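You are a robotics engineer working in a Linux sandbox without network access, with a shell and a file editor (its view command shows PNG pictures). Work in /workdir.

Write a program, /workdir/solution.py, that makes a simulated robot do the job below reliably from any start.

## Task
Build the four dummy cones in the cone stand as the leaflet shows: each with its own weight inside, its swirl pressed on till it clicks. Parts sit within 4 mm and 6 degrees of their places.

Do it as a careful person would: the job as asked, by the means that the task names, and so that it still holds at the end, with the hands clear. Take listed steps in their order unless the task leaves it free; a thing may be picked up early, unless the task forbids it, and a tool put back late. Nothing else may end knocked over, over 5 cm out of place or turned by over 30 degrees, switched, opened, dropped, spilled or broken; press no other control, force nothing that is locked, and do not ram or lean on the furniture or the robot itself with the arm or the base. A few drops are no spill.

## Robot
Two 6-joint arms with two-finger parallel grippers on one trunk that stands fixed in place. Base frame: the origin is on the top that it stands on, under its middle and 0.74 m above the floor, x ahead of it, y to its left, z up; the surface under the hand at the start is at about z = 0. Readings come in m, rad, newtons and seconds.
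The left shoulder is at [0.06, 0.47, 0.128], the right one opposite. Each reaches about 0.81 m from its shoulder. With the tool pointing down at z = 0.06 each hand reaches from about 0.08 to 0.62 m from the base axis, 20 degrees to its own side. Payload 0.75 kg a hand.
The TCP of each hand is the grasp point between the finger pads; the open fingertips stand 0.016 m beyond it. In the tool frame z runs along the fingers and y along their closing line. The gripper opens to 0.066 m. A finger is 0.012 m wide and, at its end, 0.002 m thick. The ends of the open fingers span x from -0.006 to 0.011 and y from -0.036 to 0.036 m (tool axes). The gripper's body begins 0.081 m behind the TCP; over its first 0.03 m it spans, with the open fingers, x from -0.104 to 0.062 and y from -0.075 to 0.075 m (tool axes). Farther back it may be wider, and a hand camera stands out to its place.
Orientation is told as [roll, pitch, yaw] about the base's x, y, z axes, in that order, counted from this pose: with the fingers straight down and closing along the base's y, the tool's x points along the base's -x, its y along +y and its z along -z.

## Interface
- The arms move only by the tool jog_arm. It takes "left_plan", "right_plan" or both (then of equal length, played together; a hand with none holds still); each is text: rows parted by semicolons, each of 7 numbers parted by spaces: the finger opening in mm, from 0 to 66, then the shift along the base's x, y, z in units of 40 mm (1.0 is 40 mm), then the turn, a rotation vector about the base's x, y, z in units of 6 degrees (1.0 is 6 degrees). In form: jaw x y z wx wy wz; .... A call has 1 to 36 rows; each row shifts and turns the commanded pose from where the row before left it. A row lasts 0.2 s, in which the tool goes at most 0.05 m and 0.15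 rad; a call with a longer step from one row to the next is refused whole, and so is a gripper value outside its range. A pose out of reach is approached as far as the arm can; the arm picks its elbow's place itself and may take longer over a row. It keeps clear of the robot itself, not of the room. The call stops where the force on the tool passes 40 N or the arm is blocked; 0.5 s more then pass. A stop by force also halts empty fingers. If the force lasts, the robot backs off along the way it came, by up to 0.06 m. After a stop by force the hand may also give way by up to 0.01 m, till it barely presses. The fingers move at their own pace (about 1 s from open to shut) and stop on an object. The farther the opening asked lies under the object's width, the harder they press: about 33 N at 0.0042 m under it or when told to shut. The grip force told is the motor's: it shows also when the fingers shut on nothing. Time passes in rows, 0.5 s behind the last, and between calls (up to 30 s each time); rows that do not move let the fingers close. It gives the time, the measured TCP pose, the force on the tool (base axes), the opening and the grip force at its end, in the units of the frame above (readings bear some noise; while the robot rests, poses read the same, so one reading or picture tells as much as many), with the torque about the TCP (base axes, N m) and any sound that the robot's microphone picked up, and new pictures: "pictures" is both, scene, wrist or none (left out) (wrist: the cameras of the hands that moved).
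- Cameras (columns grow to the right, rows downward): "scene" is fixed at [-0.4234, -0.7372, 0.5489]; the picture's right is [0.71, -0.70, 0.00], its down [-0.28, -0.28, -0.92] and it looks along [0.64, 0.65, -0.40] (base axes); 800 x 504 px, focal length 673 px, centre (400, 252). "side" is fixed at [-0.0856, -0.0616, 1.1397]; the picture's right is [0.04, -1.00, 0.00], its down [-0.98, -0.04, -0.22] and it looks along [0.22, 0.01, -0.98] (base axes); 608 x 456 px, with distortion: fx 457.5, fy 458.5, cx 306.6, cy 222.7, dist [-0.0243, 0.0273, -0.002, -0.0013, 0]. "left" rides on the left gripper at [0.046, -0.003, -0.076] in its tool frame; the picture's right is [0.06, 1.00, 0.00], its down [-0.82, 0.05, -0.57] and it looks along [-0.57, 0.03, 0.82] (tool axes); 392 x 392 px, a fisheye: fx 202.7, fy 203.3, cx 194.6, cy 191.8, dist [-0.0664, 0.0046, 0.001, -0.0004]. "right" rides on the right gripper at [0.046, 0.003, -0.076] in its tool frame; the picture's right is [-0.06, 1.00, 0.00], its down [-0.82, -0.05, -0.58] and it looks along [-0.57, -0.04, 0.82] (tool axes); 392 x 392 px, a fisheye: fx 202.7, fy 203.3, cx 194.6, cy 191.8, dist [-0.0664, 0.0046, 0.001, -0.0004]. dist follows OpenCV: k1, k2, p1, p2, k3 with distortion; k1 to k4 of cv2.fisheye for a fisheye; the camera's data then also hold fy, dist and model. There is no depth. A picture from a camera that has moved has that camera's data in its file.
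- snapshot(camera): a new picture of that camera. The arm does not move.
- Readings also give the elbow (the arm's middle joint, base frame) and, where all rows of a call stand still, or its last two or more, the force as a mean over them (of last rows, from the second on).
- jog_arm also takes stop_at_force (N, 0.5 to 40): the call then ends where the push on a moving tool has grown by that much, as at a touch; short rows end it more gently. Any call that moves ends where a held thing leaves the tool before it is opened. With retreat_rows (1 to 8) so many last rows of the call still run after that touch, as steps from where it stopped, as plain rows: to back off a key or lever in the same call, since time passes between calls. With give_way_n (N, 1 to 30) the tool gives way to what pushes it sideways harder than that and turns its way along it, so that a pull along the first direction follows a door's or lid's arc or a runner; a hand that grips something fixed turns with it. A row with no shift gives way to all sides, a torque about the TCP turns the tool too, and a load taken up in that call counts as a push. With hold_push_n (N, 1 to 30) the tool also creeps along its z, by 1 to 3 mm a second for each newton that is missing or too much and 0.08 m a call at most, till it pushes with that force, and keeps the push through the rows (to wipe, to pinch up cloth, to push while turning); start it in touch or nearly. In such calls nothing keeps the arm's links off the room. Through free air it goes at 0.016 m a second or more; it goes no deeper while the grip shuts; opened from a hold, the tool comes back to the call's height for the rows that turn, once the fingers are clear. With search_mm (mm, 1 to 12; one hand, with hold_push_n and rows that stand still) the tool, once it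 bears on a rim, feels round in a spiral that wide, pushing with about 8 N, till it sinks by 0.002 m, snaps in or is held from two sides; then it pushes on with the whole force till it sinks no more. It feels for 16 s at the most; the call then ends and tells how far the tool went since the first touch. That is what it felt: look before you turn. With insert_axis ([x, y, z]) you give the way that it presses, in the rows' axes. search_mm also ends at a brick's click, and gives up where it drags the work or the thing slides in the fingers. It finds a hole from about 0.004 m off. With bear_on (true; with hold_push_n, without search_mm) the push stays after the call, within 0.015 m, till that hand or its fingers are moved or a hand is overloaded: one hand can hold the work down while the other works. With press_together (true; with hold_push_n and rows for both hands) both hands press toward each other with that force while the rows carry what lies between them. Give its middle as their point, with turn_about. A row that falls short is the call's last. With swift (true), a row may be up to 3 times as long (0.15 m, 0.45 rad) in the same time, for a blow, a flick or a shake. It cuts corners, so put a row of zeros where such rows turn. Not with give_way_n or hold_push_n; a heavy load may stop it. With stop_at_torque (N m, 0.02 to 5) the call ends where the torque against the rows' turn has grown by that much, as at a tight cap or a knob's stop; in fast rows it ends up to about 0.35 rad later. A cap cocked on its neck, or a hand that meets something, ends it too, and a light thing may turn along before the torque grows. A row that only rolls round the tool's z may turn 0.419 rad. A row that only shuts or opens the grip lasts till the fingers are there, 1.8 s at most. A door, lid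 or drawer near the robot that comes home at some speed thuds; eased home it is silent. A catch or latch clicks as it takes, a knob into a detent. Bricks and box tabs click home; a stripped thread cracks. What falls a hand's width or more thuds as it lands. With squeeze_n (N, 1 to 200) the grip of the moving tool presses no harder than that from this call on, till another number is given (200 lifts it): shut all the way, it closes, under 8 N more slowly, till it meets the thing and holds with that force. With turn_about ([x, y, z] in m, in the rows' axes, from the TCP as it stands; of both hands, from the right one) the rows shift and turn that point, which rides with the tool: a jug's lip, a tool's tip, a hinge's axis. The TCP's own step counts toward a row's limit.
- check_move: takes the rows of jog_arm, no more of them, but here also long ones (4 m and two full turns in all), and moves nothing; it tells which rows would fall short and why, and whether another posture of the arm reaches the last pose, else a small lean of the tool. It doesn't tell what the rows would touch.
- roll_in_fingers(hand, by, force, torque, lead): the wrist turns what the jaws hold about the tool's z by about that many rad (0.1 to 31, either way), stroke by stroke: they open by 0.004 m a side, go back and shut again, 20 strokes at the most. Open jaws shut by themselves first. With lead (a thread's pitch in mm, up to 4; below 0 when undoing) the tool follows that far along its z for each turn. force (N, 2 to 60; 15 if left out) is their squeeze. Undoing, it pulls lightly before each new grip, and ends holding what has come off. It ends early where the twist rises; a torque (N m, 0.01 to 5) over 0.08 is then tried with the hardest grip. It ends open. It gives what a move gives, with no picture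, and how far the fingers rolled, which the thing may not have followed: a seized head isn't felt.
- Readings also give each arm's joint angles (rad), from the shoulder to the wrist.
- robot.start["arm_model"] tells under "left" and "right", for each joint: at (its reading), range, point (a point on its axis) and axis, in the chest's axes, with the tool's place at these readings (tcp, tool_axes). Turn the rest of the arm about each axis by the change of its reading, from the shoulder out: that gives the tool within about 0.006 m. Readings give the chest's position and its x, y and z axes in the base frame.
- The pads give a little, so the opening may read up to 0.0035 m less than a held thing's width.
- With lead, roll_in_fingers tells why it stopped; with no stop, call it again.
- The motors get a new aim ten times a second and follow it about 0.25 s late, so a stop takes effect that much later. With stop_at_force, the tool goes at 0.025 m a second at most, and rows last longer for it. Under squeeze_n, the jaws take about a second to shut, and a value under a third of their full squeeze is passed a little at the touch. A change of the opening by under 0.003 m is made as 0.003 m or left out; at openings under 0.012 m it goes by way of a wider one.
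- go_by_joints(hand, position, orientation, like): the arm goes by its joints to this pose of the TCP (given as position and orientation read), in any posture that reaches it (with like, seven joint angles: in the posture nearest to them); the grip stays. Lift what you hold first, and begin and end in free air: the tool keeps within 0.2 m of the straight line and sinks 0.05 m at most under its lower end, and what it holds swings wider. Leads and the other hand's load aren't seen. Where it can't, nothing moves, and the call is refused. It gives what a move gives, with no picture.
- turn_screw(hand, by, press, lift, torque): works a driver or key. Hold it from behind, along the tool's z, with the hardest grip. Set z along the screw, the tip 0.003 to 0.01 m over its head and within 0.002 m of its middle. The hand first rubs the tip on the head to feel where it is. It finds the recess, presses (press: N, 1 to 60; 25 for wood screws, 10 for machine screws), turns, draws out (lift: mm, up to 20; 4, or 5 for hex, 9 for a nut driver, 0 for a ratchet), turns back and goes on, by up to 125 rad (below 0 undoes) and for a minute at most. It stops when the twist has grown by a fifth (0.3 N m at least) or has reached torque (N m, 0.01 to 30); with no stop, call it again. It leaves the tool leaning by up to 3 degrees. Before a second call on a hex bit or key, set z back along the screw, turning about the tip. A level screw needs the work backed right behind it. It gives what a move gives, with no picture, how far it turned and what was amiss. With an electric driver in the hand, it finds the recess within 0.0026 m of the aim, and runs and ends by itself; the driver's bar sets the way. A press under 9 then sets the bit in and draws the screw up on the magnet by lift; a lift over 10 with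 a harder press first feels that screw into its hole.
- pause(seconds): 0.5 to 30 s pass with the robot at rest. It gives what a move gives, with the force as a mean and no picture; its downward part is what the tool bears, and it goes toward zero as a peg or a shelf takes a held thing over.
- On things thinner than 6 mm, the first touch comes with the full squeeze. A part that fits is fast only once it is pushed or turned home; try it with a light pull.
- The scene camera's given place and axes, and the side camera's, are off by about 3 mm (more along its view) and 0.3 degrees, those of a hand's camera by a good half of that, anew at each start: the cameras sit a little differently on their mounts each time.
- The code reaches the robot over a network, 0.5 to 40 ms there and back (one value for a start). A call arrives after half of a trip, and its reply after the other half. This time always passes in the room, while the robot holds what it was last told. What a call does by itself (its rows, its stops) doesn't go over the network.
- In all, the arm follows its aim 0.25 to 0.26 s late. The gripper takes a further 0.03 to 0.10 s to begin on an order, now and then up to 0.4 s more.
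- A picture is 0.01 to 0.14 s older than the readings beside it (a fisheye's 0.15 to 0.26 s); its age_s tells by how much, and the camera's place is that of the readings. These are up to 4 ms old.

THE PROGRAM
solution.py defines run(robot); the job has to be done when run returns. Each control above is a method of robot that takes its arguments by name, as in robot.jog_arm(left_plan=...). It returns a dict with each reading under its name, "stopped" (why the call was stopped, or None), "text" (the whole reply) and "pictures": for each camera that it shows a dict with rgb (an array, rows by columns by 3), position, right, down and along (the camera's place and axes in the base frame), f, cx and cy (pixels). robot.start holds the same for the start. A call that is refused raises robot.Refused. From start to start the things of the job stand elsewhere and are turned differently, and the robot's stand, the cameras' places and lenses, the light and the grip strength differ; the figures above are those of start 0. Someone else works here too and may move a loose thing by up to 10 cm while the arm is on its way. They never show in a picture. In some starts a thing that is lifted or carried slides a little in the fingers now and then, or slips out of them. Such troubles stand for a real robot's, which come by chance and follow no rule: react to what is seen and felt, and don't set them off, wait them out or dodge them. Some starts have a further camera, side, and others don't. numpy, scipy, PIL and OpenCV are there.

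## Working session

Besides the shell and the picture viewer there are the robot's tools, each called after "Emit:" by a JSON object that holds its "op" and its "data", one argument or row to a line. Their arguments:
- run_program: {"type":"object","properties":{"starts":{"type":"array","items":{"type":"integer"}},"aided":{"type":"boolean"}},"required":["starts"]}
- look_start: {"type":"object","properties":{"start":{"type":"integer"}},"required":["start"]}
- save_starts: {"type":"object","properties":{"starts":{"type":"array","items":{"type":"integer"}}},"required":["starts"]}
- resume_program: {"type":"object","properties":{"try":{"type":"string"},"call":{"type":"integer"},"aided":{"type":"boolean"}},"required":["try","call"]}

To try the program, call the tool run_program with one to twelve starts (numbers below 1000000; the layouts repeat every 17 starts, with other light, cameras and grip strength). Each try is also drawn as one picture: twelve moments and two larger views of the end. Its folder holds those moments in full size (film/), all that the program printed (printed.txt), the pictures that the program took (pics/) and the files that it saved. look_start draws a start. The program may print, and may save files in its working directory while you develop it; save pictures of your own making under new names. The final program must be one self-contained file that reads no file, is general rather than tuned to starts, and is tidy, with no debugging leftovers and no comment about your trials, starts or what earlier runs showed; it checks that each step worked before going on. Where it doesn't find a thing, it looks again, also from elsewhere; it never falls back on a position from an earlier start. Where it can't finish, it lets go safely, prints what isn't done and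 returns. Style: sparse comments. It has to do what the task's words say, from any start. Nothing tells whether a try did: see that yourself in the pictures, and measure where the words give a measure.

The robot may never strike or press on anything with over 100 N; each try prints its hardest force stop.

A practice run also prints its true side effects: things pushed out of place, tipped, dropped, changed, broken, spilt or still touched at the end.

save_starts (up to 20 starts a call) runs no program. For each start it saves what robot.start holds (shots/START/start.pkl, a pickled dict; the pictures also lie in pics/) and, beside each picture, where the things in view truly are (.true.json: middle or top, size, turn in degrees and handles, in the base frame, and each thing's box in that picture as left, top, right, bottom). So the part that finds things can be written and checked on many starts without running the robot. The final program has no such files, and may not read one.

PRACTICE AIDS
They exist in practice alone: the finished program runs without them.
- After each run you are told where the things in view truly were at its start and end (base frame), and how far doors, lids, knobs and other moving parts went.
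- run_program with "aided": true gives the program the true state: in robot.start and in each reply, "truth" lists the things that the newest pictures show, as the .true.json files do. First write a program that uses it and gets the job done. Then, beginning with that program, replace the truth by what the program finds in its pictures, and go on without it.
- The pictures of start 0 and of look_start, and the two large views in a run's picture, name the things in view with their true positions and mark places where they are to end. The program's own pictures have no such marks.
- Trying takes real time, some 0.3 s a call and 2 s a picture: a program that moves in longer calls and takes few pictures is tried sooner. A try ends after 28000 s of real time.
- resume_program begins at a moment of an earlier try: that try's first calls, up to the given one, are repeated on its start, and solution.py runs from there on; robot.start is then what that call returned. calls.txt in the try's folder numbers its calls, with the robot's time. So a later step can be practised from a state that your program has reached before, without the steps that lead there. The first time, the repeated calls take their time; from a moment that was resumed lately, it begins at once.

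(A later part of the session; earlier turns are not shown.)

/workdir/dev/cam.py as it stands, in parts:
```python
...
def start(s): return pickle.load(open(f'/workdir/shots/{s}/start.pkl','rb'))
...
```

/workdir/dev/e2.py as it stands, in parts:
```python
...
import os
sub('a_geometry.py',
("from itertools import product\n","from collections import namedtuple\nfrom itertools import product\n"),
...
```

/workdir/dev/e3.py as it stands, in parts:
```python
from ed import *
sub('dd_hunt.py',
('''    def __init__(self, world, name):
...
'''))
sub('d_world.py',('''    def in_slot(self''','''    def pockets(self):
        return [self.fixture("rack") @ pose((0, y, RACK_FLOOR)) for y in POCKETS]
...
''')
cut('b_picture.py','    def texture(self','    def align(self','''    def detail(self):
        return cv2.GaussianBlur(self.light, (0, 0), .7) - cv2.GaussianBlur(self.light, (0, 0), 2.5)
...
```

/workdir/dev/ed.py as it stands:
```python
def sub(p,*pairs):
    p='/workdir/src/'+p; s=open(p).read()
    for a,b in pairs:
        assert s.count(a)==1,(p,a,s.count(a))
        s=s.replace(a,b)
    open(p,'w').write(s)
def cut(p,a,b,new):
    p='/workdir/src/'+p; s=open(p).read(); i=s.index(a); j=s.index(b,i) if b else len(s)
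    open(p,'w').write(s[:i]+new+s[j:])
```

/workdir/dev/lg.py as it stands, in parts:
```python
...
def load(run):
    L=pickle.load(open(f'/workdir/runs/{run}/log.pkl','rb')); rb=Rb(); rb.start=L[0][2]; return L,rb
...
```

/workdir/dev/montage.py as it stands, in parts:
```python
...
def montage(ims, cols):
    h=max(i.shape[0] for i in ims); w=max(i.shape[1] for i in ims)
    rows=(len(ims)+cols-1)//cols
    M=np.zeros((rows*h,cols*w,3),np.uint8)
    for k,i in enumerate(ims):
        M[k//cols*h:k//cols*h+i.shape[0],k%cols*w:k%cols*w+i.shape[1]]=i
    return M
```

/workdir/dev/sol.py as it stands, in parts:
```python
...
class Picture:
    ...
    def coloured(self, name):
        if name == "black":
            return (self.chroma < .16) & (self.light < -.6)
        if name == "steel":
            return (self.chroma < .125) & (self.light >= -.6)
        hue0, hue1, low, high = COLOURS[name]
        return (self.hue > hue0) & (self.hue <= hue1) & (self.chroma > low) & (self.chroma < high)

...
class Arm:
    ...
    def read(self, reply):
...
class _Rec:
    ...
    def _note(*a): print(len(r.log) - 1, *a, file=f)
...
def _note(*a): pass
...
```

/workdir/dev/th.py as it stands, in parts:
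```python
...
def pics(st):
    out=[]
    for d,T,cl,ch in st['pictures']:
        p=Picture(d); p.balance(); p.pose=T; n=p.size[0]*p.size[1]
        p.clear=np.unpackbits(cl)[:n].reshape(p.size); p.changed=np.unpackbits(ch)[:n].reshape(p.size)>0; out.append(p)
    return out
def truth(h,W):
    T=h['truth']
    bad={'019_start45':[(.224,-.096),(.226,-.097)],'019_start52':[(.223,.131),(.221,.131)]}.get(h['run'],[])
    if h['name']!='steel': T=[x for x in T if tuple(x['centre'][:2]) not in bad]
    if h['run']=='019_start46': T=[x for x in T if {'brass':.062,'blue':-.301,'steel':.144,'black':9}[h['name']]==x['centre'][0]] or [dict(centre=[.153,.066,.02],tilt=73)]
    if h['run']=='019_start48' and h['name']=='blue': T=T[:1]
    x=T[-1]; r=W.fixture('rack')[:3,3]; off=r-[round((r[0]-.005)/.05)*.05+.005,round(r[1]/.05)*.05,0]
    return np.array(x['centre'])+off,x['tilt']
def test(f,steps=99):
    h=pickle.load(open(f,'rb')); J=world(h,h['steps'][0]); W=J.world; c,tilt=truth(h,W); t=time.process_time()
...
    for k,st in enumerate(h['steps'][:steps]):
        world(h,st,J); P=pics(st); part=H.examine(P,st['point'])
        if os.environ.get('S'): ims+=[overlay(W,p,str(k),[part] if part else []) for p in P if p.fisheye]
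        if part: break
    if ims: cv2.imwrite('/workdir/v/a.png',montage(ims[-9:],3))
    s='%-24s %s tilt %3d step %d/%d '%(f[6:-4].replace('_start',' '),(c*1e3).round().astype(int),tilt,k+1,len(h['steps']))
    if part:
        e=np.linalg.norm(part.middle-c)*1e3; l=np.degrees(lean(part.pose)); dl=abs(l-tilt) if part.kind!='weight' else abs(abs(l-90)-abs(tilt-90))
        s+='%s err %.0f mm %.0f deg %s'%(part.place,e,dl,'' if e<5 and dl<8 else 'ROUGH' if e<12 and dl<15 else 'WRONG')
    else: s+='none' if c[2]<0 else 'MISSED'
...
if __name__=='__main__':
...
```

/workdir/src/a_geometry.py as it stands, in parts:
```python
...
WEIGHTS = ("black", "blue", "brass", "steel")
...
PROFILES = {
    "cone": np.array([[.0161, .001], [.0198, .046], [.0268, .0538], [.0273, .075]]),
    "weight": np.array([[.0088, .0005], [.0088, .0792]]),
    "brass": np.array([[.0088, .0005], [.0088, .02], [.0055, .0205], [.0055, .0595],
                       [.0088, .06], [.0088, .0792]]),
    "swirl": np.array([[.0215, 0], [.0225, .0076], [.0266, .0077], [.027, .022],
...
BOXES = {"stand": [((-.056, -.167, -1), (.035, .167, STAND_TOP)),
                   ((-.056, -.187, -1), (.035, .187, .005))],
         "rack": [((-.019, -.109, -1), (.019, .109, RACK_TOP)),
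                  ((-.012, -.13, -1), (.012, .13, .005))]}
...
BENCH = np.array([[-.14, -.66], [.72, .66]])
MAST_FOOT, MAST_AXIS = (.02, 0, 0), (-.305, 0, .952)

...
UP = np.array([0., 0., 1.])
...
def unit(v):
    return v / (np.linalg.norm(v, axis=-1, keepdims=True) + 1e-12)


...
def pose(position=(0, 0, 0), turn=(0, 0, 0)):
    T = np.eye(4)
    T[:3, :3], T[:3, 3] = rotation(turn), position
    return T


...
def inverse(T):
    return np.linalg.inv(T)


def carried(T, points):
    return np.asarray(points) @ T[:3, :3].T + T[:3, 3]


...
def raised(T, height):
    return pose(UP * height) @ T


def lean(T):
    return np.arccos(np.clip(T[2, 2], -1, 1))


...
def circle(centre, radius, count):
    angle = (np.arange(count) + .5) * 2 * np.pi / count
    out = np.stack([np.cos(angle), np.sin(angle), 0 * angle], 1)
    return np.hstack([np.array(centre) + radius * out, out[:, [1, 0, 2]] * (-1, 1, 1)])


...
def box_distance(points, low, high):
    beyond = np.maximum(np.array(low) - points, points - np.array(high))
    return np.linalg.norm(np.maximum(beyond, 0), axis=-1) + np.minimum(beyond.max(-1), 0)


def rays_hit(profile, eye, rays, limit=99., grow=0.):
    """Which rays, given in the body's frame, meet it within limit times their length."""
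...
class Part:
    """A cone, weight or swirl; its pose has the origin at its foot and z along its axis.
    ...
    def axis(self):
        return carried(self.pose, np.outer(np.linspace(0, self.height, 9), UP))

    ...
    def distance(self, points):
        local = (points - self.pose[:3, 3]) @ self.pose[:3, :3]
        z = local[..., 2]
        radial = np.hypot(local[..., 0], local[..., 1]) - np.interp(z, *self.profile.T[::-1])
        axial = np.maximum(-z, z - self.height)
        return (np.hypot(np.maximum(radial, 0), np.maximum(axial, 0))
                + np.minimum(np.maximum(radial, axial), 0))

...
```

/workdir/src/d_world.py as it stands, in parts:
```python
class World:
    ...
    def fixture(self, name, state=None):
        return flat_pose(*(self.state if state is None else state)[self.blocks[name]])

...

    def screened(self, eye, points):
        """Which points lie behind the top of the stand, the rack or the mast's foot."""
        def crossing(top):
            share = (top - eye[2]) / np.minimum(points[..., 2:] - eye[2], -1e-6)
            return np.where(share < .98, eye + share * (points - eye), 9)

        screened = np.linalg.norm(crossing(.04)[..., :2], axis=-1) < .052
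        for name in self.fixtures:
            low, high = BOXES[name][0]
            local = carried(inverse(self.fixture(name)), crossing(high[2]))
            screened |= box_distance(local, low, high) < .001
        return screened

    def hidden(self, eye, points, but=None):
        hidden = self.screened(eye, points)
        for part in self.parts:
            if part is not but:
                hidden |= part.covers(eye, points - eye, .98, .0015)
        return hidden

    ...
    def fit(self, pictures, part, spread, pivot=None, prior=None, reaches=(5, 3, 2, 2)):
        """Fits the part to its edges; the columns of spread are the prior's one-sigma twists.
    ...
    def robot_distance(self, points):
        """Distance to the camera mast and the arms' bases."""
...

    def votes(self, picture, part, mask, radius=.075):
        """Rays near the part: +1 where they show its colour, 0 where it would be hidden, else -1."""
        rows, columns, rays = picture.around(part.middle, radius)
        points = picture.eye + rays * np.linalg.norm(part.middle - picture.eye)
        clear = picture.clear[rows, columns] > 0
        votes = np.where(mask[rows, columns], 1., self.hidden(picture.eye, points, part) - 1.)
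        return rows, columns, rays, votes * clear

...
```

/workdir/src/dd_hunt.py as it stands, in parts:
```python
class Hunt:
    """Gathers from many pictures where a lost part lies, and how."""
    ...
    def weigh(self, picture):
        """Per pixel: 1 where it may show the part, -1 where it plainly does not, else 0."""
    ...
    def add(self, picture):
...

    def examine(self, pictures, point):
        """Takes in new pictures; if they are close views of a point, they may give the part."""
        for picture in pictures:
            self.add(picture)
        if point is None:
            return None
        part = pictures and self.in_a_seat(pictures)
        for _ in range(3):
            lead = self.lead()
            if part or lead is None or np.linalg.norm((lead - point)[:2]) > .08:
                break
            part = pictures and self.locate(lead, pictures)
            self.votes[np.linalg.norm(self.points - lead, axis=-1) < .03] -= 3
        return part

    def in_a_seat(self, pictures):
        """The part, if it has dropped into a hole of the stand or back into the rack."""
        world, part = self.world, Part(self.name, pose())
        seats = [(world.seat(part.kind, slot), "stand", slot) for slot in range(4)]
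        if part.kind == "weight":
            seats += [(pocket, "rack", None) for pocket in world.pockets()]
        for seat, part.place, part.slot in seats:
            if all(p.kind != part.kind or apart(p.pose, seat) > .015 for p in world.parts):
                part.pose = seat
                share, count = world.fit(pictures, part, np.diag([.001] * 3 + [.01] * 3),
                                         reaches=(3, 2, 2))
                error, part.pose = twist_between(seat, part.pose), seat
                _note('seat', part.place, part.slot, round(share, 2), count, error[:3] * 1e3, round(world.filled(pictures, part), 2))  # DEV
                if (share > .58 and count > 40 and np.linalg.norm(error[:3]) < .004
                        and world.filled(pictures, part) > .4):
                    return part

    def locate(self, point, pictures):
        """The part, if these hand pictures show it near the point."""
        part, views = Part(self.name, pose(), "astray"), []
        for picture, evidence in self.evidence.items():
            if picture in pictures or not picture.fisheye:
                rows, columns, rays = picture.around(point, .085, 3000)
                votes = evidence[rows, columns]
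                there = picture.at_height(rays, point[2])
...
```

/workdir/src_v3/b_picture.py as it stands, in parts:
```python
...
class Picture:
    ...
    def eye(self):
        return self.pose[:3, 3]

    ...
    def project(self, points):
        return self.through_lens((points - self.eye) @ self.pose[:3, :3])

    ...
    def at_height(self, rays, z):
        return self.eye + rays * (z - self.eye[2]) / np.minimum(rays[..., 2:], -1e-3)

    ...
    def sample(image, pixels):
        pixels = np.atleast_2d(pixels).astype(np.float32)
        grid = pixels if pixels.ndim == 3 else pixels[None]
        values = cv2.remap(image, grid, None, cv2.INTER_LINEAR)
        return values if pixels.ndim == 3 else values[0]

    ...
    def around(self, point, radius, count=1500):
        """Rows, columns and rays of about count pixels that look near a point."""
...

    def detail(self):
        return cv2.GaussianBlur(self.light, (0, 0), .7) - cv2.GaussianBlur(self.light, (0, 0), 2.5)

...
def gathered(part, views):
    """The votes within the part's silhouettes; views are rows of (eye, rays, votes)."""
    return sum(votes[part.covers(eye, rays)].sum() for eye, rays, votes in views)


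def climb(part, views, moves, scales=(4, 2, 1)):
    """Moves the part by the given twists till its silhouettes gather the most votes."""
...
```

View /workdir/v/a.png

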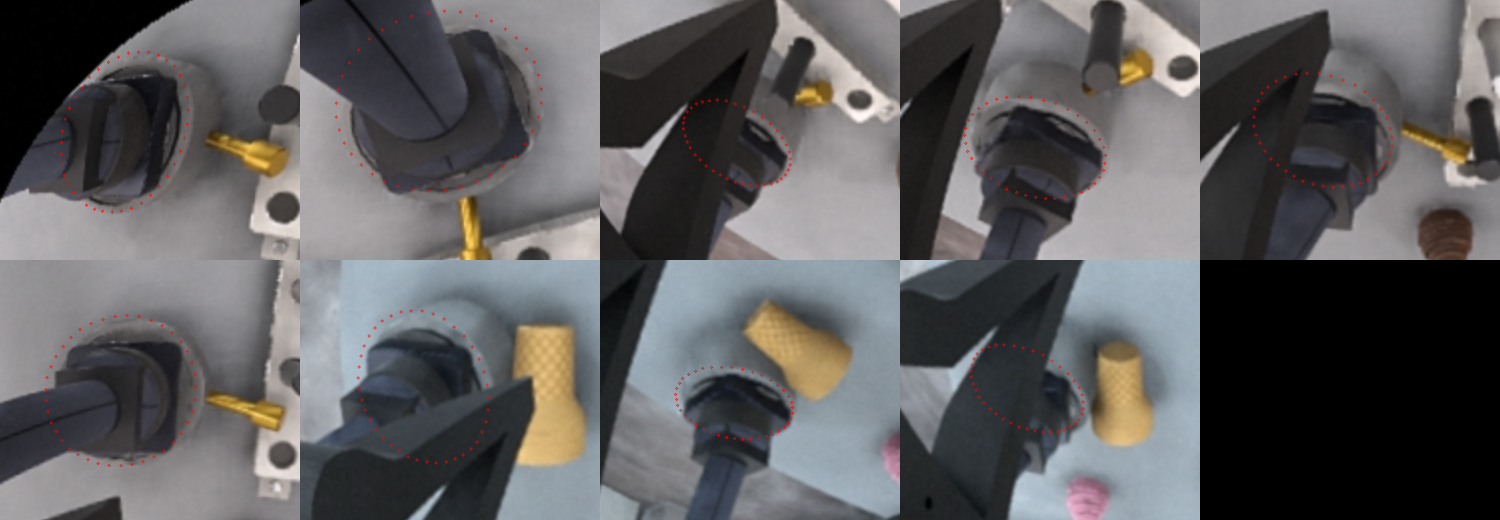

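```bash
cd /workdir/dev; cat > e4.py <<'E'
from ed import *
cut('d_world.py','    def screened(','    def hidden(','''    def screened(self, eye, points):
        """Which points lie behind the mast's foot, the stand or the rack."""
        rays = points - eye
        screened = rays_hit(MAST_BASE, eye, rays.reshape(-1, 3), 1).reshape(rays.shape[:-1])
        for name in self.fixtures:
            low, high = BOXES[name][0]
            share = (high[2] - eye[2]) / np.minimum(rays[..., 2:], -1e-6)
            local = carried(inverse(self.fixture(name)), eye + share * rays)
            screened |= (share[..., 0] < .98) & (box_distance(local, low, high) < .0015)
        return screened

''')
sub('a_geometry.py',('MAST_FOOT, MAST_AXIS =','MAST_BASE = np.array([[.052, -.01], [.052, .045]])\nMAST_FOOT, MAST_AXIS ='))
sub('b_picture.py',('    def detail(self):','''    def grain(self):
        """Per pixel, the streaks around it: their strength and twice their angle, as a vector."""
        slope = (cv2.Sobel(self.light, -1, 1, 0) + 1j * cv2.Sobel(self.light, -1, 0, 1)) / 8
        grain = -slope ** 2 / (abs(slope) ** 2 + .04 ** 2)
        return cv2.GaussianBlur(np.dstack([grain.real, grain.imag]), (0, 0), 3)

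    def detail(self):'''))
cut('dd_hunt.py','    def locate(',None,'''    def lying_poses(self, part, point, pictures):
        """The likeliest poses in which a weight may have come to lie near the point."""
        world, cell = self.world, .003
        steps, along = np.arange(-46, 47) * cell, np.linspace(-.036, .036, 7)
        grid = np.stack(np.meshgrid(*(point[:2, None] + steps), steps[49:80], indexing="ij"), -1)
        touching = (world.distance(grid) < part.radius - .001) & (world.robot_distance(grid) > .01)
        floor = np.maximum((grid[..., 2] * touching).max(-1), part.radius)
        yaws, slopes = np.radians(np.arange(0, 180, 6)), np.linspace(-.6, .6, 13)
        level = np.c_[np.cos(yaws), np.sin(yaws), 0 * yaws]
        cells = np.indices((65, 65)).reshape(2, -1).T + 14
        centres, axes = [], []
        for direction in level:
            under = floor[tuple((cells[:, None] + np.outer(along, direction[:2]) / cell).round().astype(int).T)].T
            heights = (under[:, None] - np.outer(slopes, along)).max(-1)
            centres.append(np.c_[point[:2] + steps[cells], heights.min(1)])
            axes.append(unit(direction + np.outer(slopes[(heights + 1e-4 * abs(slopes)).argmin(1)], UP)))
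        centres, axes, scores = np.array(centres), np.array(axes), 0
        for picture in pictures:
            grain, own = picture.grain(), self.evidence[picture]
            if self.name == "steel":
                own = (picture.chroma < .16) * picture.clear * np.float32(1)
            grain *= cv2.GaussianBlur(np.float32(own > 0), (0, 0), 2)[..., None] ** 2
            course = unit(picture.project(centres + .01 * axes) - picture.project(centres)) @ (1, 1j)
            for s in -.055, -.032, -.016, 0, .016, .032, .055:
                points = centres + s * axes
                match = (picture.sample(grain, picture.project(points)) @ (1, 1j) * course.conj() ** 2).real
                scores += (match if abs(s) < .04 else -2 * np.maximum(match, 0)) * ~world.screened(picture.eye, points)
        for _ in range(6):
            best = np.unravel_index(scores.argmax(), scores.shape)
            _note('rod', centres[best] * 1e3, axes[best], scores[best])  # DEV
            swing = unit(np.cross(UP, axes[best])) * np.arccos(axes[best][2])
            yield pose(centres[best], swing) @ pose(-UP * part.height / 2)
            scores[np.linalg.norm(centres - centres[best], axis=-1) < .008] = -9

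    def locate(self, point, pictures):
        """The part, if these hand pictures show it near the point."""
        part, views = Part(self.name, pose(), "astray"), []
        for picture, evidence in self.evidence.items():
            if picture in pictures or not picture.fisheye:
                rows, columns, rays = picture.around(point, .085, 3000)
                votes = evidence[rows, columns]
                there = picture.at_height(rays, point[2])
                keep = (votes != 0) & ~self.world.screened(picture.eye, there) | (votes > 0)
                views.append((picture.eye, rays[keep], votes[keep] / max(len(rays), 1500)))
        moves, starts = np.diag([.002] * 3 + [.05] * 3), []
        for slant, yaw in [(0, 0), (np.pi, 0), *product((1., 1.7), np.arange(6) * np.pi / 3)]:
            part.pose = pose(point, UP * yaw) @ pose(turn=(0, slant, 0)) @ pose(-UP * part.height / 2)
            starts.append((climb(part, views, moves, (5, 2)), part.pose))
        fits = []
        for _, part.pose in sorted(starts, key=lambda start: -start[0])[:5]:
            climb(part, views, moves, (2, 1, .5))
            share, count = self.world.fit(pictures, part, np.diag([.004] * 3 + [.1] * 3))
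            fits.append((share * gathered(part, views), share, count, part.pose))
        score, share, count, part.pose = max(fits, key=lambda fit: fit[0])
        area = gathered(part, [(eye, rays, abs(votes)) for eye, rays, votes in views])
        if part.kind == "weight" and lean(part.pose) > np.pi / 2:
            part.pose = part.pose @ pose(UP * part.height, (np.pi, 0, 0))
        _note('locate', self.name, part.middle * 1e3, 'lean', round(np.degrees(lean(part.pose))), 'share %.2f n %d fill %.2f gap %.1f' % (share, count, score / max(share * area, 1e-9), part.gap * 1e3))  # DEV
        borne = min(abs(part.gap), abs(self.world.distance(part.axis).min()) - part.radius) < .008
        if share < .6 or count < 40 or score <= .4 * share * area or not borne:
            return None
        if part.upright and part.gap < .004 and part.kind != "weight":
            part.pose, part.place, part.doubt = pose(part.middle * (1, 1, 0)), "bench", .004
        return part
''')
E
python3 e4.py; bash build.sh final; cd /workdir/dev; cat > t21.py <<'E'
from th import *
def one(f):
    h=pickle.load(open(f,'rb')); out=[]
    if h['name'] not in WEIGHTS: return out
    for st in [s for s in h['steps'] if s['point'] is not None and s['pictures']][:int(sys.argv[2])]:
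        J=world(h,st); W=J.world; c,tilt=truth(h,W); H=Hunt(W,h['name'],h['last']); P=pics(st)
        for p in P: H.evidence[p]=H.weigh(p)
        part=Part(h['name'],pose(),'astray'); N=[]; sol._note=lambda *a:N.append(a); t=time.process_time()
        s='%s d%3.0f |'%(f[15:-4],np.linalg.norm((st['point']-c)[:2])*1e3)
        for part.pose in list(H.lying_poses(part,st['point'],P))[:4]:
            e0=np.linalg.norm(part.middle-c); sh,n=W.fit(P,part,np.diag([.004]*3+[.1]*3))
            s+=' %.1f %.0f>%.0f %.2f/%d |'%(N.pop(0)[-1],e0*1e3,np.linalg.norm(part.middle-c)*1e3,sh,n)
        out.append(s+' %.0fs'%(time.process_time()-t))
    return out
from multiprocessing import Pool
for o in Pool(2).imap(one,sorted(glob.glob('hunts/*%s*'%sys.argv[1]))):
    for s in o: print(s)
E
OMP_NUM_THREADS=1 python3 t21.py steel 2
```

```text
37_149_steel d  2 | 5.3 80>81 0.17/24 | 5.2 71>69 0.16/24 | 5.1 88>88 0.18/25 | 5.1 77>77 0.33/41 | 1s
45_190_steel d 26 | 6.0 116>116 0.21/31 | 5.4 115>116 0.26/37 | 5.2 76>78 0.35/49 | 5.2 54>54 0.33/43 | 1s
45_190_steel d 87 | 5.7 116>120 0.29/40 | 4.8 55>55 0.36/50 | 4.7 59>59 0.35/48 | 4.6 116>117 0.22/30 | 1s
45_232_steel d 26 | 6.1 53>50 0.44/61 | 5.8 115>118 0.26/37 | 5.5 121>117 0.23/31 | 5.2 118>124 0.27/36 | 1s
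45_232_steel d 97 | 6.0 108>105 0.30/35 | 5.4 115>115 0.28/30 | 5.0 105>107 0.36/41 | 5.0 126>126 0.15/21 | 1s
45_268_steel d 34 | 6.4 6>5 0.51/74 | 5.7 8>6 0.46/67 | 5.7 11>8 0.52/72 | 5.5 71>71 0.41/51 | 1s
45_268_steel d 89 | 5.9 6>8 0.66/70 | 5.1 116>120 0.36/53 | 5.0 7>7 0.50/53 | 4.9 79>81 0.33/49 | 1s
46_139_steel d 92 | 5.9 41>40 0.46/49 | 5.2 35>33 0.45/51 | 5.2 9>4 0.69/77 | 5.1 50>48 0.37/37 | 1s
46_139_steel d 92 | 5.8 40>40 0.41/45 | 5.1 8>7 0.67/70 | 4.9 4>5 0.62/69 | 4.9 46>46 0.36/39 | 1s
48_235_steel d294 | 5.4 260>260 0.16/21 | 5.3 349>349 0.39/62 | 5.2 225>228 0.25/31 | 5.1 260>260 0.15/22 | 1s
48_235_steel d267 | 6.4 223>223 0.24/32 | 6.2 323>326 0.41/61 | 6.2 222>223 0.28/43 | 5.8 258>257 0.18/28 | 1s
49_186_steel d 68 | 5.9 126>125 0.39/42 | 5.8 129>129 0.98/58 | 5.7 127>125 0.35/33 | 5.7 133>129 0.53/70 | 1s
49_186_steel d149 | 5.5 175>176 0.28/38 | 5.4 118>114 0.44/58 | 5.0 131>129 0.86/85 | 5.0 123>121 0.52/71 | 1s
49_275_steel d  7 | 6.7 5>5 0.55/58 | 6.1 8>8 0.59/67 | 6.0 19>15 0.52/62 | 5.9 7>7 0.51/54 | 1s
49_288_steel d  5 | 6.8 2>1 0.89/100 | 6.4 7>8 0.60/75 | 6.1 10>9 0.66/69 | 6.0 20>17 0.51/63 | 1s
49_297_steel d 11 | 7.0 8>8 0.57/75 | 6.8 5>5 0.50/59 | 6.4 13>11 0.52/68 | 6.2 9>11 0.55/63 | 1s
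50_141_steel d450 | 5.5 882>879 0.45/53 | 5.2 874>875 0.29/35 | 5.2 877>880 0.46/56 | 4.9 904>908 0.34/41 | 1s
50_141_steel d467 | 5.5 884>881 0.39/65 | 5.5 886>883 0.29/46 | 5.3 863>864 0.27/38 | 5.1 879>883 0.29/45 | 1s
52_076_steel d 36 | 7.3 6>4 0.58/91 | 7.0 8>3 0.65/102 | 6.1 14>12 0.44/69 | 6.1 11>10 0.43/59 | 1s
52_076_steel d 43 | 7.0 8>8 0.34/51 | 6.3 143>140 0.34/42 | 6.3 4>4 0.55/79 | 6.0 15>15 0.29/43 | 1s
52_139_steel d 36 | 7.4 8>2 0.67/105 | 7.1 7>3 0.62/97 | 6.4 135>136 0.43/60 | 6.4 9>11 0.30/44 | 1s
52_139_steel d 24 | 7.5 5>2 0.61/96 | 6.8 8>2 0.69/109 | 6.4 13>10 0.41/60 | 6.1 9>14 0.37/51 | 1s
```

```bash
cd /workdir/dev; export OMP_NUM_THREADS=1; cat > tv.py <<'E'
from th import *
def G(a,s): return cv2.GaussianBlur(a,(0,0),s)
def GC(z,s): return G(z.real.copy(),s)+1j*G(z.imag.copy(),s)
def maps(p):
    L=p.light; slope=(cv2.Sobel(L,-1,1,0)+1j*cv2.Sobel(L,-1,0,1))/8
    a=abs(GC(slope**2/(abs(slope)**2+.015**2),2))
    hs=(cv2.Sobel(L,-1,2,0)-cv2.Sobel(L,-1,0,2)+2j*cv2.Sobel(L,-1,1,1))/4; lap=cv2.Laplacian(L,-1,ksize=3)/4
    b=abs(GC(hs*lap/(abs(hs)*abs(lap)+.012**2),2))
    z=slope**2*.3+hs*lap*2; c=abs(GC(z/(abs(z)+.02**2),2))
    return a,b,c
ims=[]
for key in sys.argv[1:]:
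    key,k=key.split(':')
    f=glob.glob('hunts/*%s*'%key)[0]; h=pickle.load(open(f,'rb')); st=h['steps'][int(k)]; J=world(h,st); W=J.world; c,tilt=truth(h,W)
    for p in pics(st)[:2]:
        u=p.project(c); crop=lambda im:cv2.resize(cv2.getRectSubPix(im,(130,130),tuple(map(float,u))),None,fx=1.5,fy=1.5,interpolation=cv2.INTER_CUBIC)
        ims.append(crop(np.ascontiguousarray(p.rgb[...,::-1].astype(np.uint8))))
        ims+=[crop(cv2.applyColorMap((m*255).astype(np.uint8),cv2.COLORMAP_JET)) for m in maps(p)]
cv2.imwrite('/workdir/v/a.png',montage(ims,8))
E
python3 tv.py 49_275:0 46_139:0 52_076:0 45_190:0 49_297:0
```

```text
(no output)
```

View /workdir/v/a.png

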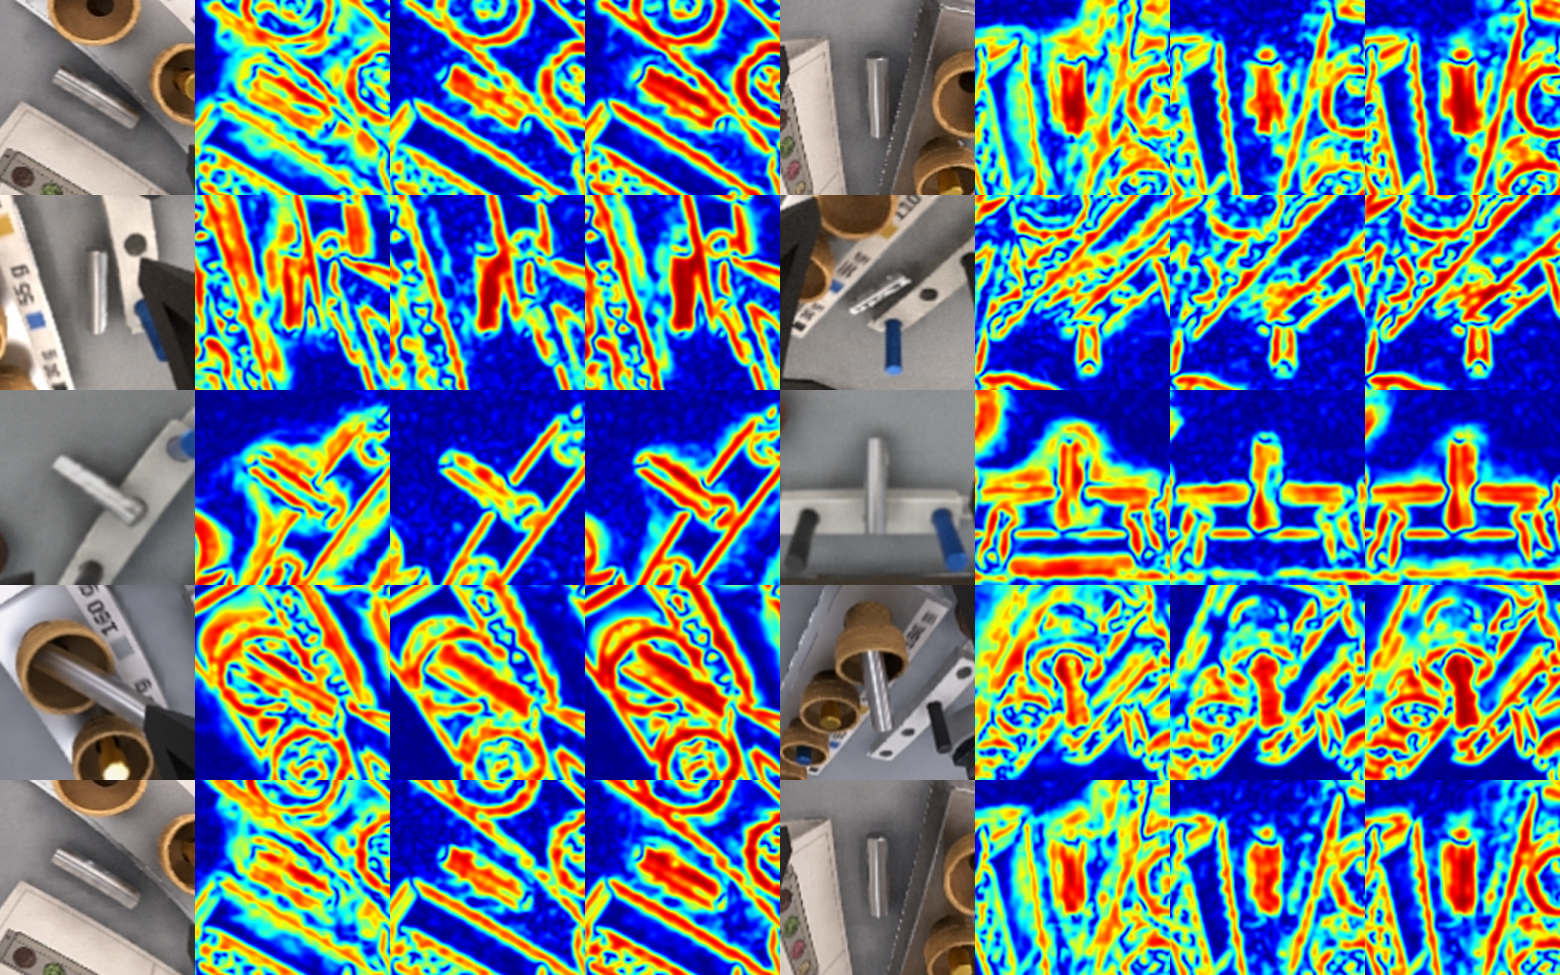

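```bash
cd /workdir/dev; cat > e4.py <<'E'
from ed import *
cut('b_picture.py','    def grain(self):','    def detail(self):','''    def grain(self):
        """Per pixel, the streaks around it: their strength and twice their angle, as a vector."""
        def change(image):
            down, right = np.gradient(image)
            return right + 1j * down

        slope = change(self.light)
        grain = .3 * slope ** 2 + 2 * change(slope) * change(slope.conj()).real
        grain /= -abs(grain) - .02 ** 2
        return cv2.GaussianBlur(np.dstack([grain.real, grain.imag]), (0, 0), 3)

''')
sub('dd_hunt.py',('''                scores += (match if abs(s) < .04 else -2 * np.maximum(match, 0)) * ~world.screened(picture.eye, points)''',
'''                scores += np.maximum(match, 0) ** 3 * (1 if abs(s) < .04 else -2) * ~world.screened(picture.eye, points)'''),
('-.055, -.032, -.016, 0, .016, .032, .055','-.048, -.032, -.016, 0, .016, .032, .048'))
E
python3 e4.py; bash build.sh final; cd /workdir/dev; python3 - <<'E'
s=open('t21.py').read()
s=s.replace("sh,n=W.fit(P,part,np.diag([.004]*3+[.1]*3))","T0=part.pose; R=[]\n            for a,b in product((-.005,0,.005),(-.002,.002)): part.pose=raised(T0@pose(UP*a),b); R.append((*W.fit(P,part,np.diag([.004]*3+[.1]*3),reaches=(4,3,2,2)),part.pose))\n            sh,n,part.pose=max(R,key=lambda r:r[0]*r[1])")
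open('t21.py','w').write(s)
E
OMP_NUM_THREADS=1 python3 t21.py steel 2
```

```text
37_149_steel d  2 | 4.2 78>78 0.38/48 | 3.9 93>91 0.55/82 | 3.7 94>90 0.27/35 | 3.5 74>76 0.41/49 | 2s
45_190_steel d 26 | 5.1 6>10 0.55/69 | 4.1 53>52 0.36/49 | 4.0 9>5 0.62/81 | 4.0 76>82 0.51/74 | 2s
45_190_steel d 87 | 4.2 116>120 0.31/43 | 3.4 120>124 0.41/43 | 3.4 116>120 0.30/42 | 3.4 55>56 0.45/61 | 2s
45_232_steel d 26 | 4.8 6>10 0.56/82 | 4.7 63>55 0.49/65 | 4.5 115>121 0.32/47 | 4.3 59>53 0.53/61 | 2s
45_232_steel d 97 | 5.0 109>110 0.54/56 | 4.9 101>108 0.40/45 | 3.9 115>121 0.47/47 | 3.7 100>106 0.63/66 | 1s
45_268_steel d 34 | 7.6 6>4 0.64/88 | 6.9 8>3 0.56/80 | 6.4 11>6 0.57/79 | 4.9 98>105 0.48/43 | 2s
45_268_steel d 89 | 5.8 5>8 0.65/69 | 4.6 9>13 0.55/61 | 3.8 116>120 0.36/53 | 3.8 76>70 0.49/71 | 2s
46_139_steel d 92 | 5.0 5>2 0.74/81 | 4.7 4>2 0.74/81 | 4.4 41>36 0.38/44 | 4.3 7>7 0.61/66 | 1s
46_139_steel d 92 | 5.2 5>4 0.73/79 | 4.5 4>1 0.77/82 | 4.2 41>43 0.42/42 | 3.9 35>25 0.52/52 | 1s
48_235_steel d294 | 4.0 260>259 0.28/37 | 3.7 348>350 0.44/70 | 3.4 224>226 0.31/38 | 3.4 351>356 0.44/68 | 2s
48_235_steel d267 | 5.0 222>222 0.28/45 | 4.9 323>323 0.45/65 | 4.6 322>320 0.40/59 | 4.3 324>326 0.44/64 | 2s
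49_186_steel d 68 | 5.7 129>128 0.95/70 | 5.6 128>128 0.96/69 | 5.0 129>129 0.95/70 | 4.9 120>122 0.44/58 | 1s
49_186_steel d149 | 4.9 126>127 0.60/62 | 4.9 129>127 0.67/66 | 4.8 121>122 0.52/72 | 4.5 123>121 0.56/76 | 1s
49_275_steel d  7 | 6.6 4>4 0.57/59 | 5.9 7>1 0.60/68 | 5.7 6>4 0.61/69 | 5.4 9>1 0.88/98 | 2s
49_288_steel d  5 | 6.5 2>2 0.91/102 | 5.7 9>6 0.79/89 | 5.7 7>9 0.59/74 | 5.4 9>2 0.90/101 | 2s
49_297_steel d 11 | 6.1 9>1 0.80/94 | 6.1 2>1 0.85/102 | 5.7 7>8 0.62/81 | 5.4 9>8 0.59/77 | 2s
50_141_steel d450 | 3.8 880>880 0.45/53 | 3.5 879>885 0.42/50 | 3.3 883>880 0.52/61 | 3.0 875>875 0.41/50 | 1s
50_141_steel d467 | 4.0 881>878 0.42/59 | 3.6 883>890 0.41/60 | 3.6 885>890 0.39/57 | 3.4 864>863 0.34/46 | 1s
52_076_steel d 36 | 6.5 7>3 0.65/102 | 5.5 4>2 0.63/87 | 5.3 12>7 0.49/67 | 5.2 11>9 0.51/75 | 2s
52_076_steel d 43 | 7.0 5>3 0.63/97 | 5.9 9>4 0.58/83 | 5.2 139>134 0.40/50 | 5.0 17>9 0.39/58 | 1s
52_139_steel d 36 | 7.1 4>2 0.67/104 | 6.0 11>10 0.42/58 | 5.6 7>2 0.62/86 | 5.3 11>6 0.32/48 | 2s
52_139_steel d 24 | 6.3 5>2 0.60/95 | 5.9 6>2 0.69/109 | 5.4 11>7 0.54/79 | 5.3 10>8 0.50/71 | 2s
```

```bash
cd /workdir/dev; cat > e4.py <<'E'
from ed import *
cut('dd_hunt.py','    def examine(','    def in_a_seat(','''    def examine(self, pictures, point):
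        """Takes in new pictures; if they are close views of a point, they may give the part."""
        for picture in pictures:
            self.add(picture)
        if point is None:
            return None
        part = pictures and self.in_a_seat(pictures)
        if pictures and not part and self.name in WEIGHTS:
            part = self.best_fit(self.lying_poses(point, pictures), pictures)
        for _ in range(3):
            lead = self.lead()
            if part or lead is None or np.linalg.norm((lead - point)[:2]) > .08:
                break
            part = pictures and self.best_fit(self.outlined_poses(lead, pictures), pictures)
            self.votes[np.linalg.norm(self.points - lead, axis=-1) < .03] -= 3
        return part

''')
cut('dd_hunt.py','    def lying_poses(',None,'''    def lying_poses(self, point, pictures):
        """Poses near the point in which a weight would lie along streaks of its colour."""
        (centres, axes), scores = self.world.rod_rests(point), 0
        for picture in pictures:
            own = picture.chroma < .16 if self.name == "steel" else picture.coloured(self.name)
            own = cv2.GaussianBlur(np.float32(own * picture.clear), (0, 0), 2)
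            grain = picture.grain() * own[..., None] ** 2
            course = unit(picture.project(centres + .01 * axes) - picture.project(centres))
            for along in np.linspace(-.048, .048, 7):
                points = centres + along * axes
                streaks = picture.sample(grain, picture.project(points)) @ (1, 1j)
                match = np.maximum((streaks * (course @ (1, -1j)) ** 2).real, 0) ** 3
                match[self.world.screened(picture.eye, points)] = 0
                scores += match if abs(along) < .04 else -2 * match
        for _ in range(6):
            best = np.unravel_index(scores.argmax(), scores.shape)
            swing = unit(np.cross(UP, axes[best])) * np.arccos(axes[best][2])
            yield from (pose(centres[best] + UP * rise, swing) for rise in (-.002, .002))
            scores[np.linalg.norm(centres - centres[best], axis=-1) < .008] = -9

    def outlined_poses(self, point, pictures):
        """Poses near the point in which the part's silhouettes cover the evidence."""
        part, views = Part(self.name, pose()), []
        for picture, evidence in self.evidence.items():
            if picture in pictures or not picture.fisheye:
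                rows, columns, rays = picture.around(point, .085, 3000)
                votes = evidence[rows, columns]
                there = picture.at_height(rays, point[2])
                keep = (votes != 0) & ~self.world.screened(picture.eye, there) | (votes > 0)
                views.append((picture.eye, rays[keep], votes[keep] / max(len(rays), 1500)))
        moves, starts, half = np.diag([.002] * 3 + [.05] * 3), [], UP * part.height / 2
        for slant, yaw in [(0, 0), (np.pi, 0), *product((1., 1.7), np.arange(6) * np.pi / 3)]:
            part.pose = pose(point, UP * yaw) @ pose(turn=(0, slant, 0)) @ pose(-half)
            starts.append((climb(part, views, moves, (5, 2)), part.pose))
        for _, part.pose in sorted(starts, key=lambda start: -start[0])[:5]:
            climb(part, views, moves, (2, 1, .5))
            yield part.pose @ pose(half)

    def best_fit(self, middles, pictures):
        """The part, if it can be fitted to the pictures from one of these poses of its middle."""
        world, part, fits = self.world, Part(self.name, pose(), "astray"), []
        for middle, slide in product(middles, (0, -.005, .005)):
            part.pose = middle @ pose(UP * (slide - part.height / 2))
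            share, count = world.fit(pictures, part, np.diag([.004] * 3 + [.1] * 3))
            if share > (.6 if self.name in ("black", "steel") else .5) and world.bears(part):
                filled = world.filled(pictures, part)
                if count > 40 and share * filled > .42:
                    fits.append((share * count * filled ** 2, part.pose))
                    fits[-1] += (share, count, filled),  # DEV
        if not fits:
            return None
        part.pose = max(fits, key=lambda fit: fit[0])[1]
        _note('locate', self.name, part.middle * 1e3, 'lean', round(np.degrees(lean(part.pose))), 'share %.2f n %d fill %.2f' % max(fits, key=lambda fit: fit[0])[2])  # DEV
        if part.kind == "weight" and lean(part.pose) > np.pi / 2:
            part.pose = part.pose @ pose(UP * part.height, (np.pi, 0, 0))
        if part.upright and part.gap < .004 and part.kind != "weight":
            part.pose, part.place, part.doubt = pose(part.middle * (1, 1, 0)), "bench", .004
        return part
''')
sub('d_world.py',('    def votes(self, picture, part, mask','''    def bears(self, part):
        """Whether the part could rest as it is posed."""
        gaps = np.minimum(self.distance(part.axis), part.axis[:, 2]) - part.radius
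        if part.kind != "weight" or part.upright:
            return gaps.min() < .008 and part.gap > -.008
        return max(gaps[:5].min(), gaps[4:].min()) < .005 and (gaps > -.0045).sum() > 3

    def rod_rests(self, point, cell=.003):
        """Centres and axes of a weight that is laid down every way and everywhere near the point."""
        radius, steps = PROFILES["weight"][0, 0], np.arange(-46, 47) * cell
        grid = np.stack(np.meshgrid(*(point[:2, None] + steps), steps[49:80], indexing="ij"), -1)
        touching = (self.distance(grid) < radius - .001) & (self.robot_distance(grid) > radius)
        floor = np.maximum((grid[..., 2] * touching).max(-1), radius)
        cells, along = np.indices((65, 65)).reshape(2, -1).T + 14, np.linspace(-.036, .036, 7)
        slopes = np.array(sorted(np.linspace(-.6, .6, 13), key=abs))
        centres, axes = [], []
        for direction in circle((0, 0, 0), 1, 60)[:30, :3]:
            under = (cells[:, None] + np.outer(along / cell, direction[:2])).round().astype(int)
            heights = (floor[under[..., 0], under[..., 1], None] - np.outer(along, slopes)).max(1)
            centres.append(np.c_[point[:2] + steps[cells], heights.min(1)])
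            axes.append(unit(direction + np.outer(slopes[heights.argmin(1)], UP)))
        return np.array(centres), np.array(axes)

    def votes(self, picture, part, mask'''))
E
python3 e4.py; bash build.sh final; cd /workdir/dev; python3 - <<'E'
s=open('th.py').read()
s=s.replace("    H=Hunt(W,h['name'],h['last']); part=None; ims=[]","    H=Hunt(W,h['name'],h['last']); part=None; ims=[]; N=['']\n    if not os.environ.get('V'): sol._note=lambda *a: N.append(a[-1]) if a[0]=='locate' else None")
s=s.replace("return s+' %.0fs'%(time.process_time()-t)","return s+' '+N[-1].replace('share ','').replace('fill ','')")
open('th.py','w').write(s)
E
export OMP_NUM_THREADS=1; time python3 th.py "" 6 | sed 's/  */ /g;s/\[.*\]//;s/astray err//;s/step//' | cut -c5- | tee th1.txt
```

```text
32_083_cone  tilt 79  1/1  1 mm 1 deg 0.97 n 210 0.98
32_107_cone  tilt 79  1/1  1 mm 1 deg 0.94 n 333 0.99
32_231_pink  tilt 99  1/1  1 mm 1 deg 0.98 n 232 1.00
37_149_steel  tilt 0  1/1 rack err 0 mm 0 deg 
42_023_cone  tilt 79  1/1  2 mm 0 deg 0.96 n 267 0.99
42_142_black  tilt 90  1/1  1 mm 2 deg 0.95 n 141 0.71
42_255_pink  tilt 117  6/26 none 
43_108_cone  tilt 79  1/1  2 mm 0 deg 0.95 n 265 0.90
43_199_brass  tilt 90  2/2  1 mm 0 deg 0.84 n 171 0.75
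43_270_pink  tilt 0  1/1 bench err 0 mm 0 deg 1.00 n 195 0.99
44_033_cone  tilt 79  2/2  2 mm 0 deg 0.97 n 264 0.99
44_131_black  tilt 90  2/2  1 mm 1 deg 0.99 n 121 0.97
45_051_cone  tilt 80  1/1  1 mm 1 deg 0.94 n 248 0.99
45_122_brass  tilt 90  1/1  3 mm 3 deg 0.69 n 117 0.89
46_037_cone  tilt 79  1/1  3 mm 0 deg 0.95 n 213 0.98
46_100_brass  tilt 90  1/1  2 mm 1 deg 0.71 n 130 0.88
46_232_pink  tilt 0  1/1 bench err 2 mm 0 deg 1.00 n 211 1.00
47_051_cone  tilt 80  1/1  3 mm 1 deg 0.91 n 223 1.00
47_150_black  tilt 90  1/1  1 mm 2 deg 0.84 n 123 0.98
47_244_cream  tilt 0  1/1 bench err 1 mm 0 deg 0.99 n 187 0.99
45_081_brass  tilt 109  1/1  2 mm 0 deg 0.74 n 102 0.87
45_151_blue  tilt 71  1/1  1 mm 1 deg 0.97 n 121 1.00
45_190_steel  tilt 121  6/6 MISSED 
45_218_black  tilt 90  1/2  4 mm 8 deg 0.63 n 42 0.95
45_232_steel  tilt 121  6/9 MISSED 
45_268_steel  tilt 108  1/3  4 mm 9 deg ROUGH 0.69 n 94 0.72
45_285_black  tilt 90  1/1  1 mm 1 deg 0.91 n 109 0.93
45_295_black  tilt 90  1/1  1 mm 1 deg 0.92 n 113 0.95
46_076_brass  tilt 108  1/26  2 mm 2 deg 0.66 n 71 0.79
46_139_steel  tilt 90  1/3  2 mm 1 deg 0.76 n 83 0.95
46_149_brass  tilt 108  1/26  1 mm 2 deg 0.72 n 76 0.83
46_210_blue  tilt 90  6/20 none 
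46_253_black  tilt 73  1/1  2 mm 1 deg 0.85 n 111 0.92
46_256_blue  tilt 90  6/21 none 
48_118_brass  tilt 90  1/2  2 mm 2 deg 0.63 n 126 0.89
48_165_blue  tilt 90  6/18 none 
48_206_blue  tilt 90  6/18 none 
48_235_steel  tilt 90  6/26 MISSED 
49_099_blue  tilt 90  2/2  1 mm 1 deg 0.97 n 113 1.00
49_142_black  tilt 90  1/1  1 mm 1 deg 0.83 n 111 0.88
49_157_brass  tilt 0  1/1 rack err 1 mm 0 deg 
49_186_steel  tilt 90  1/5  2 mm 1 deg 0.68 n 58 0.81
49_208_black  tilt 90  1/1  1 mm 0 deg 0.94 n 117 0.97
49_219_black  tilt 90  1/1  1 mm 0 deg 0.98 n 129 0.99
49_275_steel  tilt 90  1/1  1 mm 0 deg 0.88 n 97 0.86
49_288_steel  tilt 90  1/1  1 mm 1 deg 0.91 n 104 0.90
49_297_steel  tilt 90  1/1  1 mm 1 deg 0.87 n 105 0.89
49_377_green  tilt 0  2/2 bench err 3 mm 0 deg 1.00 n 208 0.99
50_081_brass  tilt 90  1/1  3 mm 0 deg 0.73 n 102 0.92
50_096_blue  tilt 90  1/2  1 mm 0 deg 0.90 n 103 1.00
50_141_steel  tilt 90  6/26 none 
50_208_black  tilt 90  1/2  1 mm 1 deg 0.91 n 95 0.95
52_076_steel  tilt 113  1/26  2 mm 2 deg 0.65 n 90 1.00
52_136_brass  tilt 90  1/1  1 mm 2 deg 0.61 n 123 0.89
52_139_steel  tilt 113  1/26  2 mm 1 deg 0.65 n 90 0.97
52_199_blue  tilt 90  1/1  1 mm 2 deg 0.77 n 85 1.00
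52_211_black  tilt 90  6/10 MISSED 
52_272_blue  tilt 90  1/1  2 mm 1 deg 0.71 n 102 0.99
52_307_brass  tilt 90  1/1  5 mm 2 deg 0.58 n 100 0.80
52_316_brass  tilt 90  1/1  2 mm 0 deg 0.62 n 118 0.86
52_325_brass  tilt 90  1/2  1 mm 2 deg 0.58 n 115 0.83
52_337_brass  tilt 90  1/7  3 mm 0 deg 0.57 n 120 0.85
52_364_brass  tilt 90  1/1  3 mm 0 deg 0.61 n 130 0.87
52_373_brass  tilt 90  1/1  3 mm 1 deg 0.62 n 134 0.83
52_382_brass  tilt 90  1/26  3 mm 0 deg 0.55 n 117 0.84
52_434_brass  tilt 90  1/8  2 mm 1 deg 0.58 n 131 0.85
52_463_brass  tilt 90  1/9  4 mm 1 deg 0.56 n 119 0.87
real	2m6.350s
user	4m8.214s
sys	0m1.439s
```

```bash
cd /workdir/dev; export OMP_NUM_THREADS=1; (for k in 50_141 45_232 46_256 42_255; do python3 th.py $k; done) > o1.txt & (for k in 48_235 52_211 48_165 ; do python3 th.py $k; done) > o2.txt; wait; cat o1.txt o2.txt; cat > t22.py <<'E'
from th import *
D=[]
for key in '43_199:1 45_122:0 46_100:0 50_081:0 52_382:0 52_434:0'.split():
    key,k=key.split(':'); h=pickle.load(open(glob.glob('hunts/*%s*'%key)[0],'rb')); st=h['steps'][int(k)]; J=world(h,st); W=J.world; P=pics(st); H=Hunt(W,'brass',None)
    part=H.best_fit(H.lying_poses(st['point'],P),P); D.append((W,P,part.pose))
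for r,a,b in product((.0045,.005,.0055),(.018,.02),(.0005,.002)):
    PROFILES['brass']=np.array([[.0088,.0005],[.0088,a],[r,a+b],[r,.0797-a-b],[.0088,.0797-a],[.0088,.0792]]); R=[]
    for W,P,T in D:
        p=Part('brass',T,'astray'); s,n=W.fit(P,p,np.diag([.004]*3+[.1]*3)); R.append((s*100,p.gap*1e3))
    print(r,a,b,np.mean(R,0),np.array(R)[:,1])
ims=[]
for W,P,T in D:
    p=P[0]; u=p.project(carried(T,UP*.04)); ims.append(cv2.resize(cv2.getRectSubPix(np.ascontiguousarray(p.rgb[...,::-1].astype(np.uint8)),(80,80),tuple(map(float,u))),None,fx=3,fy=3,interpolation=cv2.INTER_CUBIC))
cv2.imwrite('/workdir/v/a.png',montage(ims,6))
E
python3 t22.py
```

```text
019 50_141_steel         [-219 -158 -731] tilt  90 step 8/26 astray err 895 mm 0 deg WRONG 0.60 n 74 1.00
019 45_232_steel         [229 -96  81] tilt 121 step 9/9 MISSED 
019 46_256_blue          [-294   33 -731] tilt  90 step 21/21 none 
018 42_255_pink          [-157 -180 -718] tilt 117 step 26/26 none 
019 48_235_steel         [14 75  9] tilt  90 step 12/26 astray err 275 mm 1 deg WRONG 0.62 n 57 1.00
019 52_211_black         [318  61   9] tilt  90 step 10/10 MISSED 
019 48_165_blue          [-522   42 -731] tilt  90 step 18/18 none 
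0.0045 0.018 0.0005 [76.5 -2. ] [-0.2 -1.2 -1.4 -2.3 -3.8 -2.9]
0.0045 0.018 0.002 [75.3 -1.9] [-0.8 -1.4 -1.9 -2.3 -2.8 -2.1]
0.0045 0.02 0.0005 [68.7 -2.1] [-0.7 -5.3 -1.5 -2.7 -1.5 -1.2]
0.0045 0.02 0.002 [68.8 -1.8] [-0.7 -3.  -2.  -2.5 -1.6 -0.8]
0.005 0.018 0.0005 [73.4 -2.2] [-0.1 -1.3 -2.2 -2.4 -4.1 -3.3]
0.005 0.018 0.002 [73.6 -2.1] [-0.1 -1.2 -2.3 -2.8 -3.  -3. ]
0.005 0.02 0.0005 [67.7 -2.4] [-0.1 -5.5 -2.1 -2.7 -2.3 -1.9]
0.005 0.02 0.002 [68.7 -2.2] [-0.1 -4.1 -2.3 -2.6 -2.1 -1.7]
0.0055 0.018 0.0005 [71.5 -2.6] [-0.2 -2.5 -2.3 -2.6 -3.8 -3.9]
0.0055 0.018 0.002 [71.8 -2.4] [-0.1 -1.7 -2.7 -2.7 -3.6 -3.4]
0.0055 0.02 0.0005 [66.8 -3.1] [-0.3 -6.5 -2.8 -2.7 -3.1 -3.2]
0.0055 0.02 0.002 [67.4 -2.8] [-0.2 -5.6 -2.5 -2.8 -2.7 -3.1]
```

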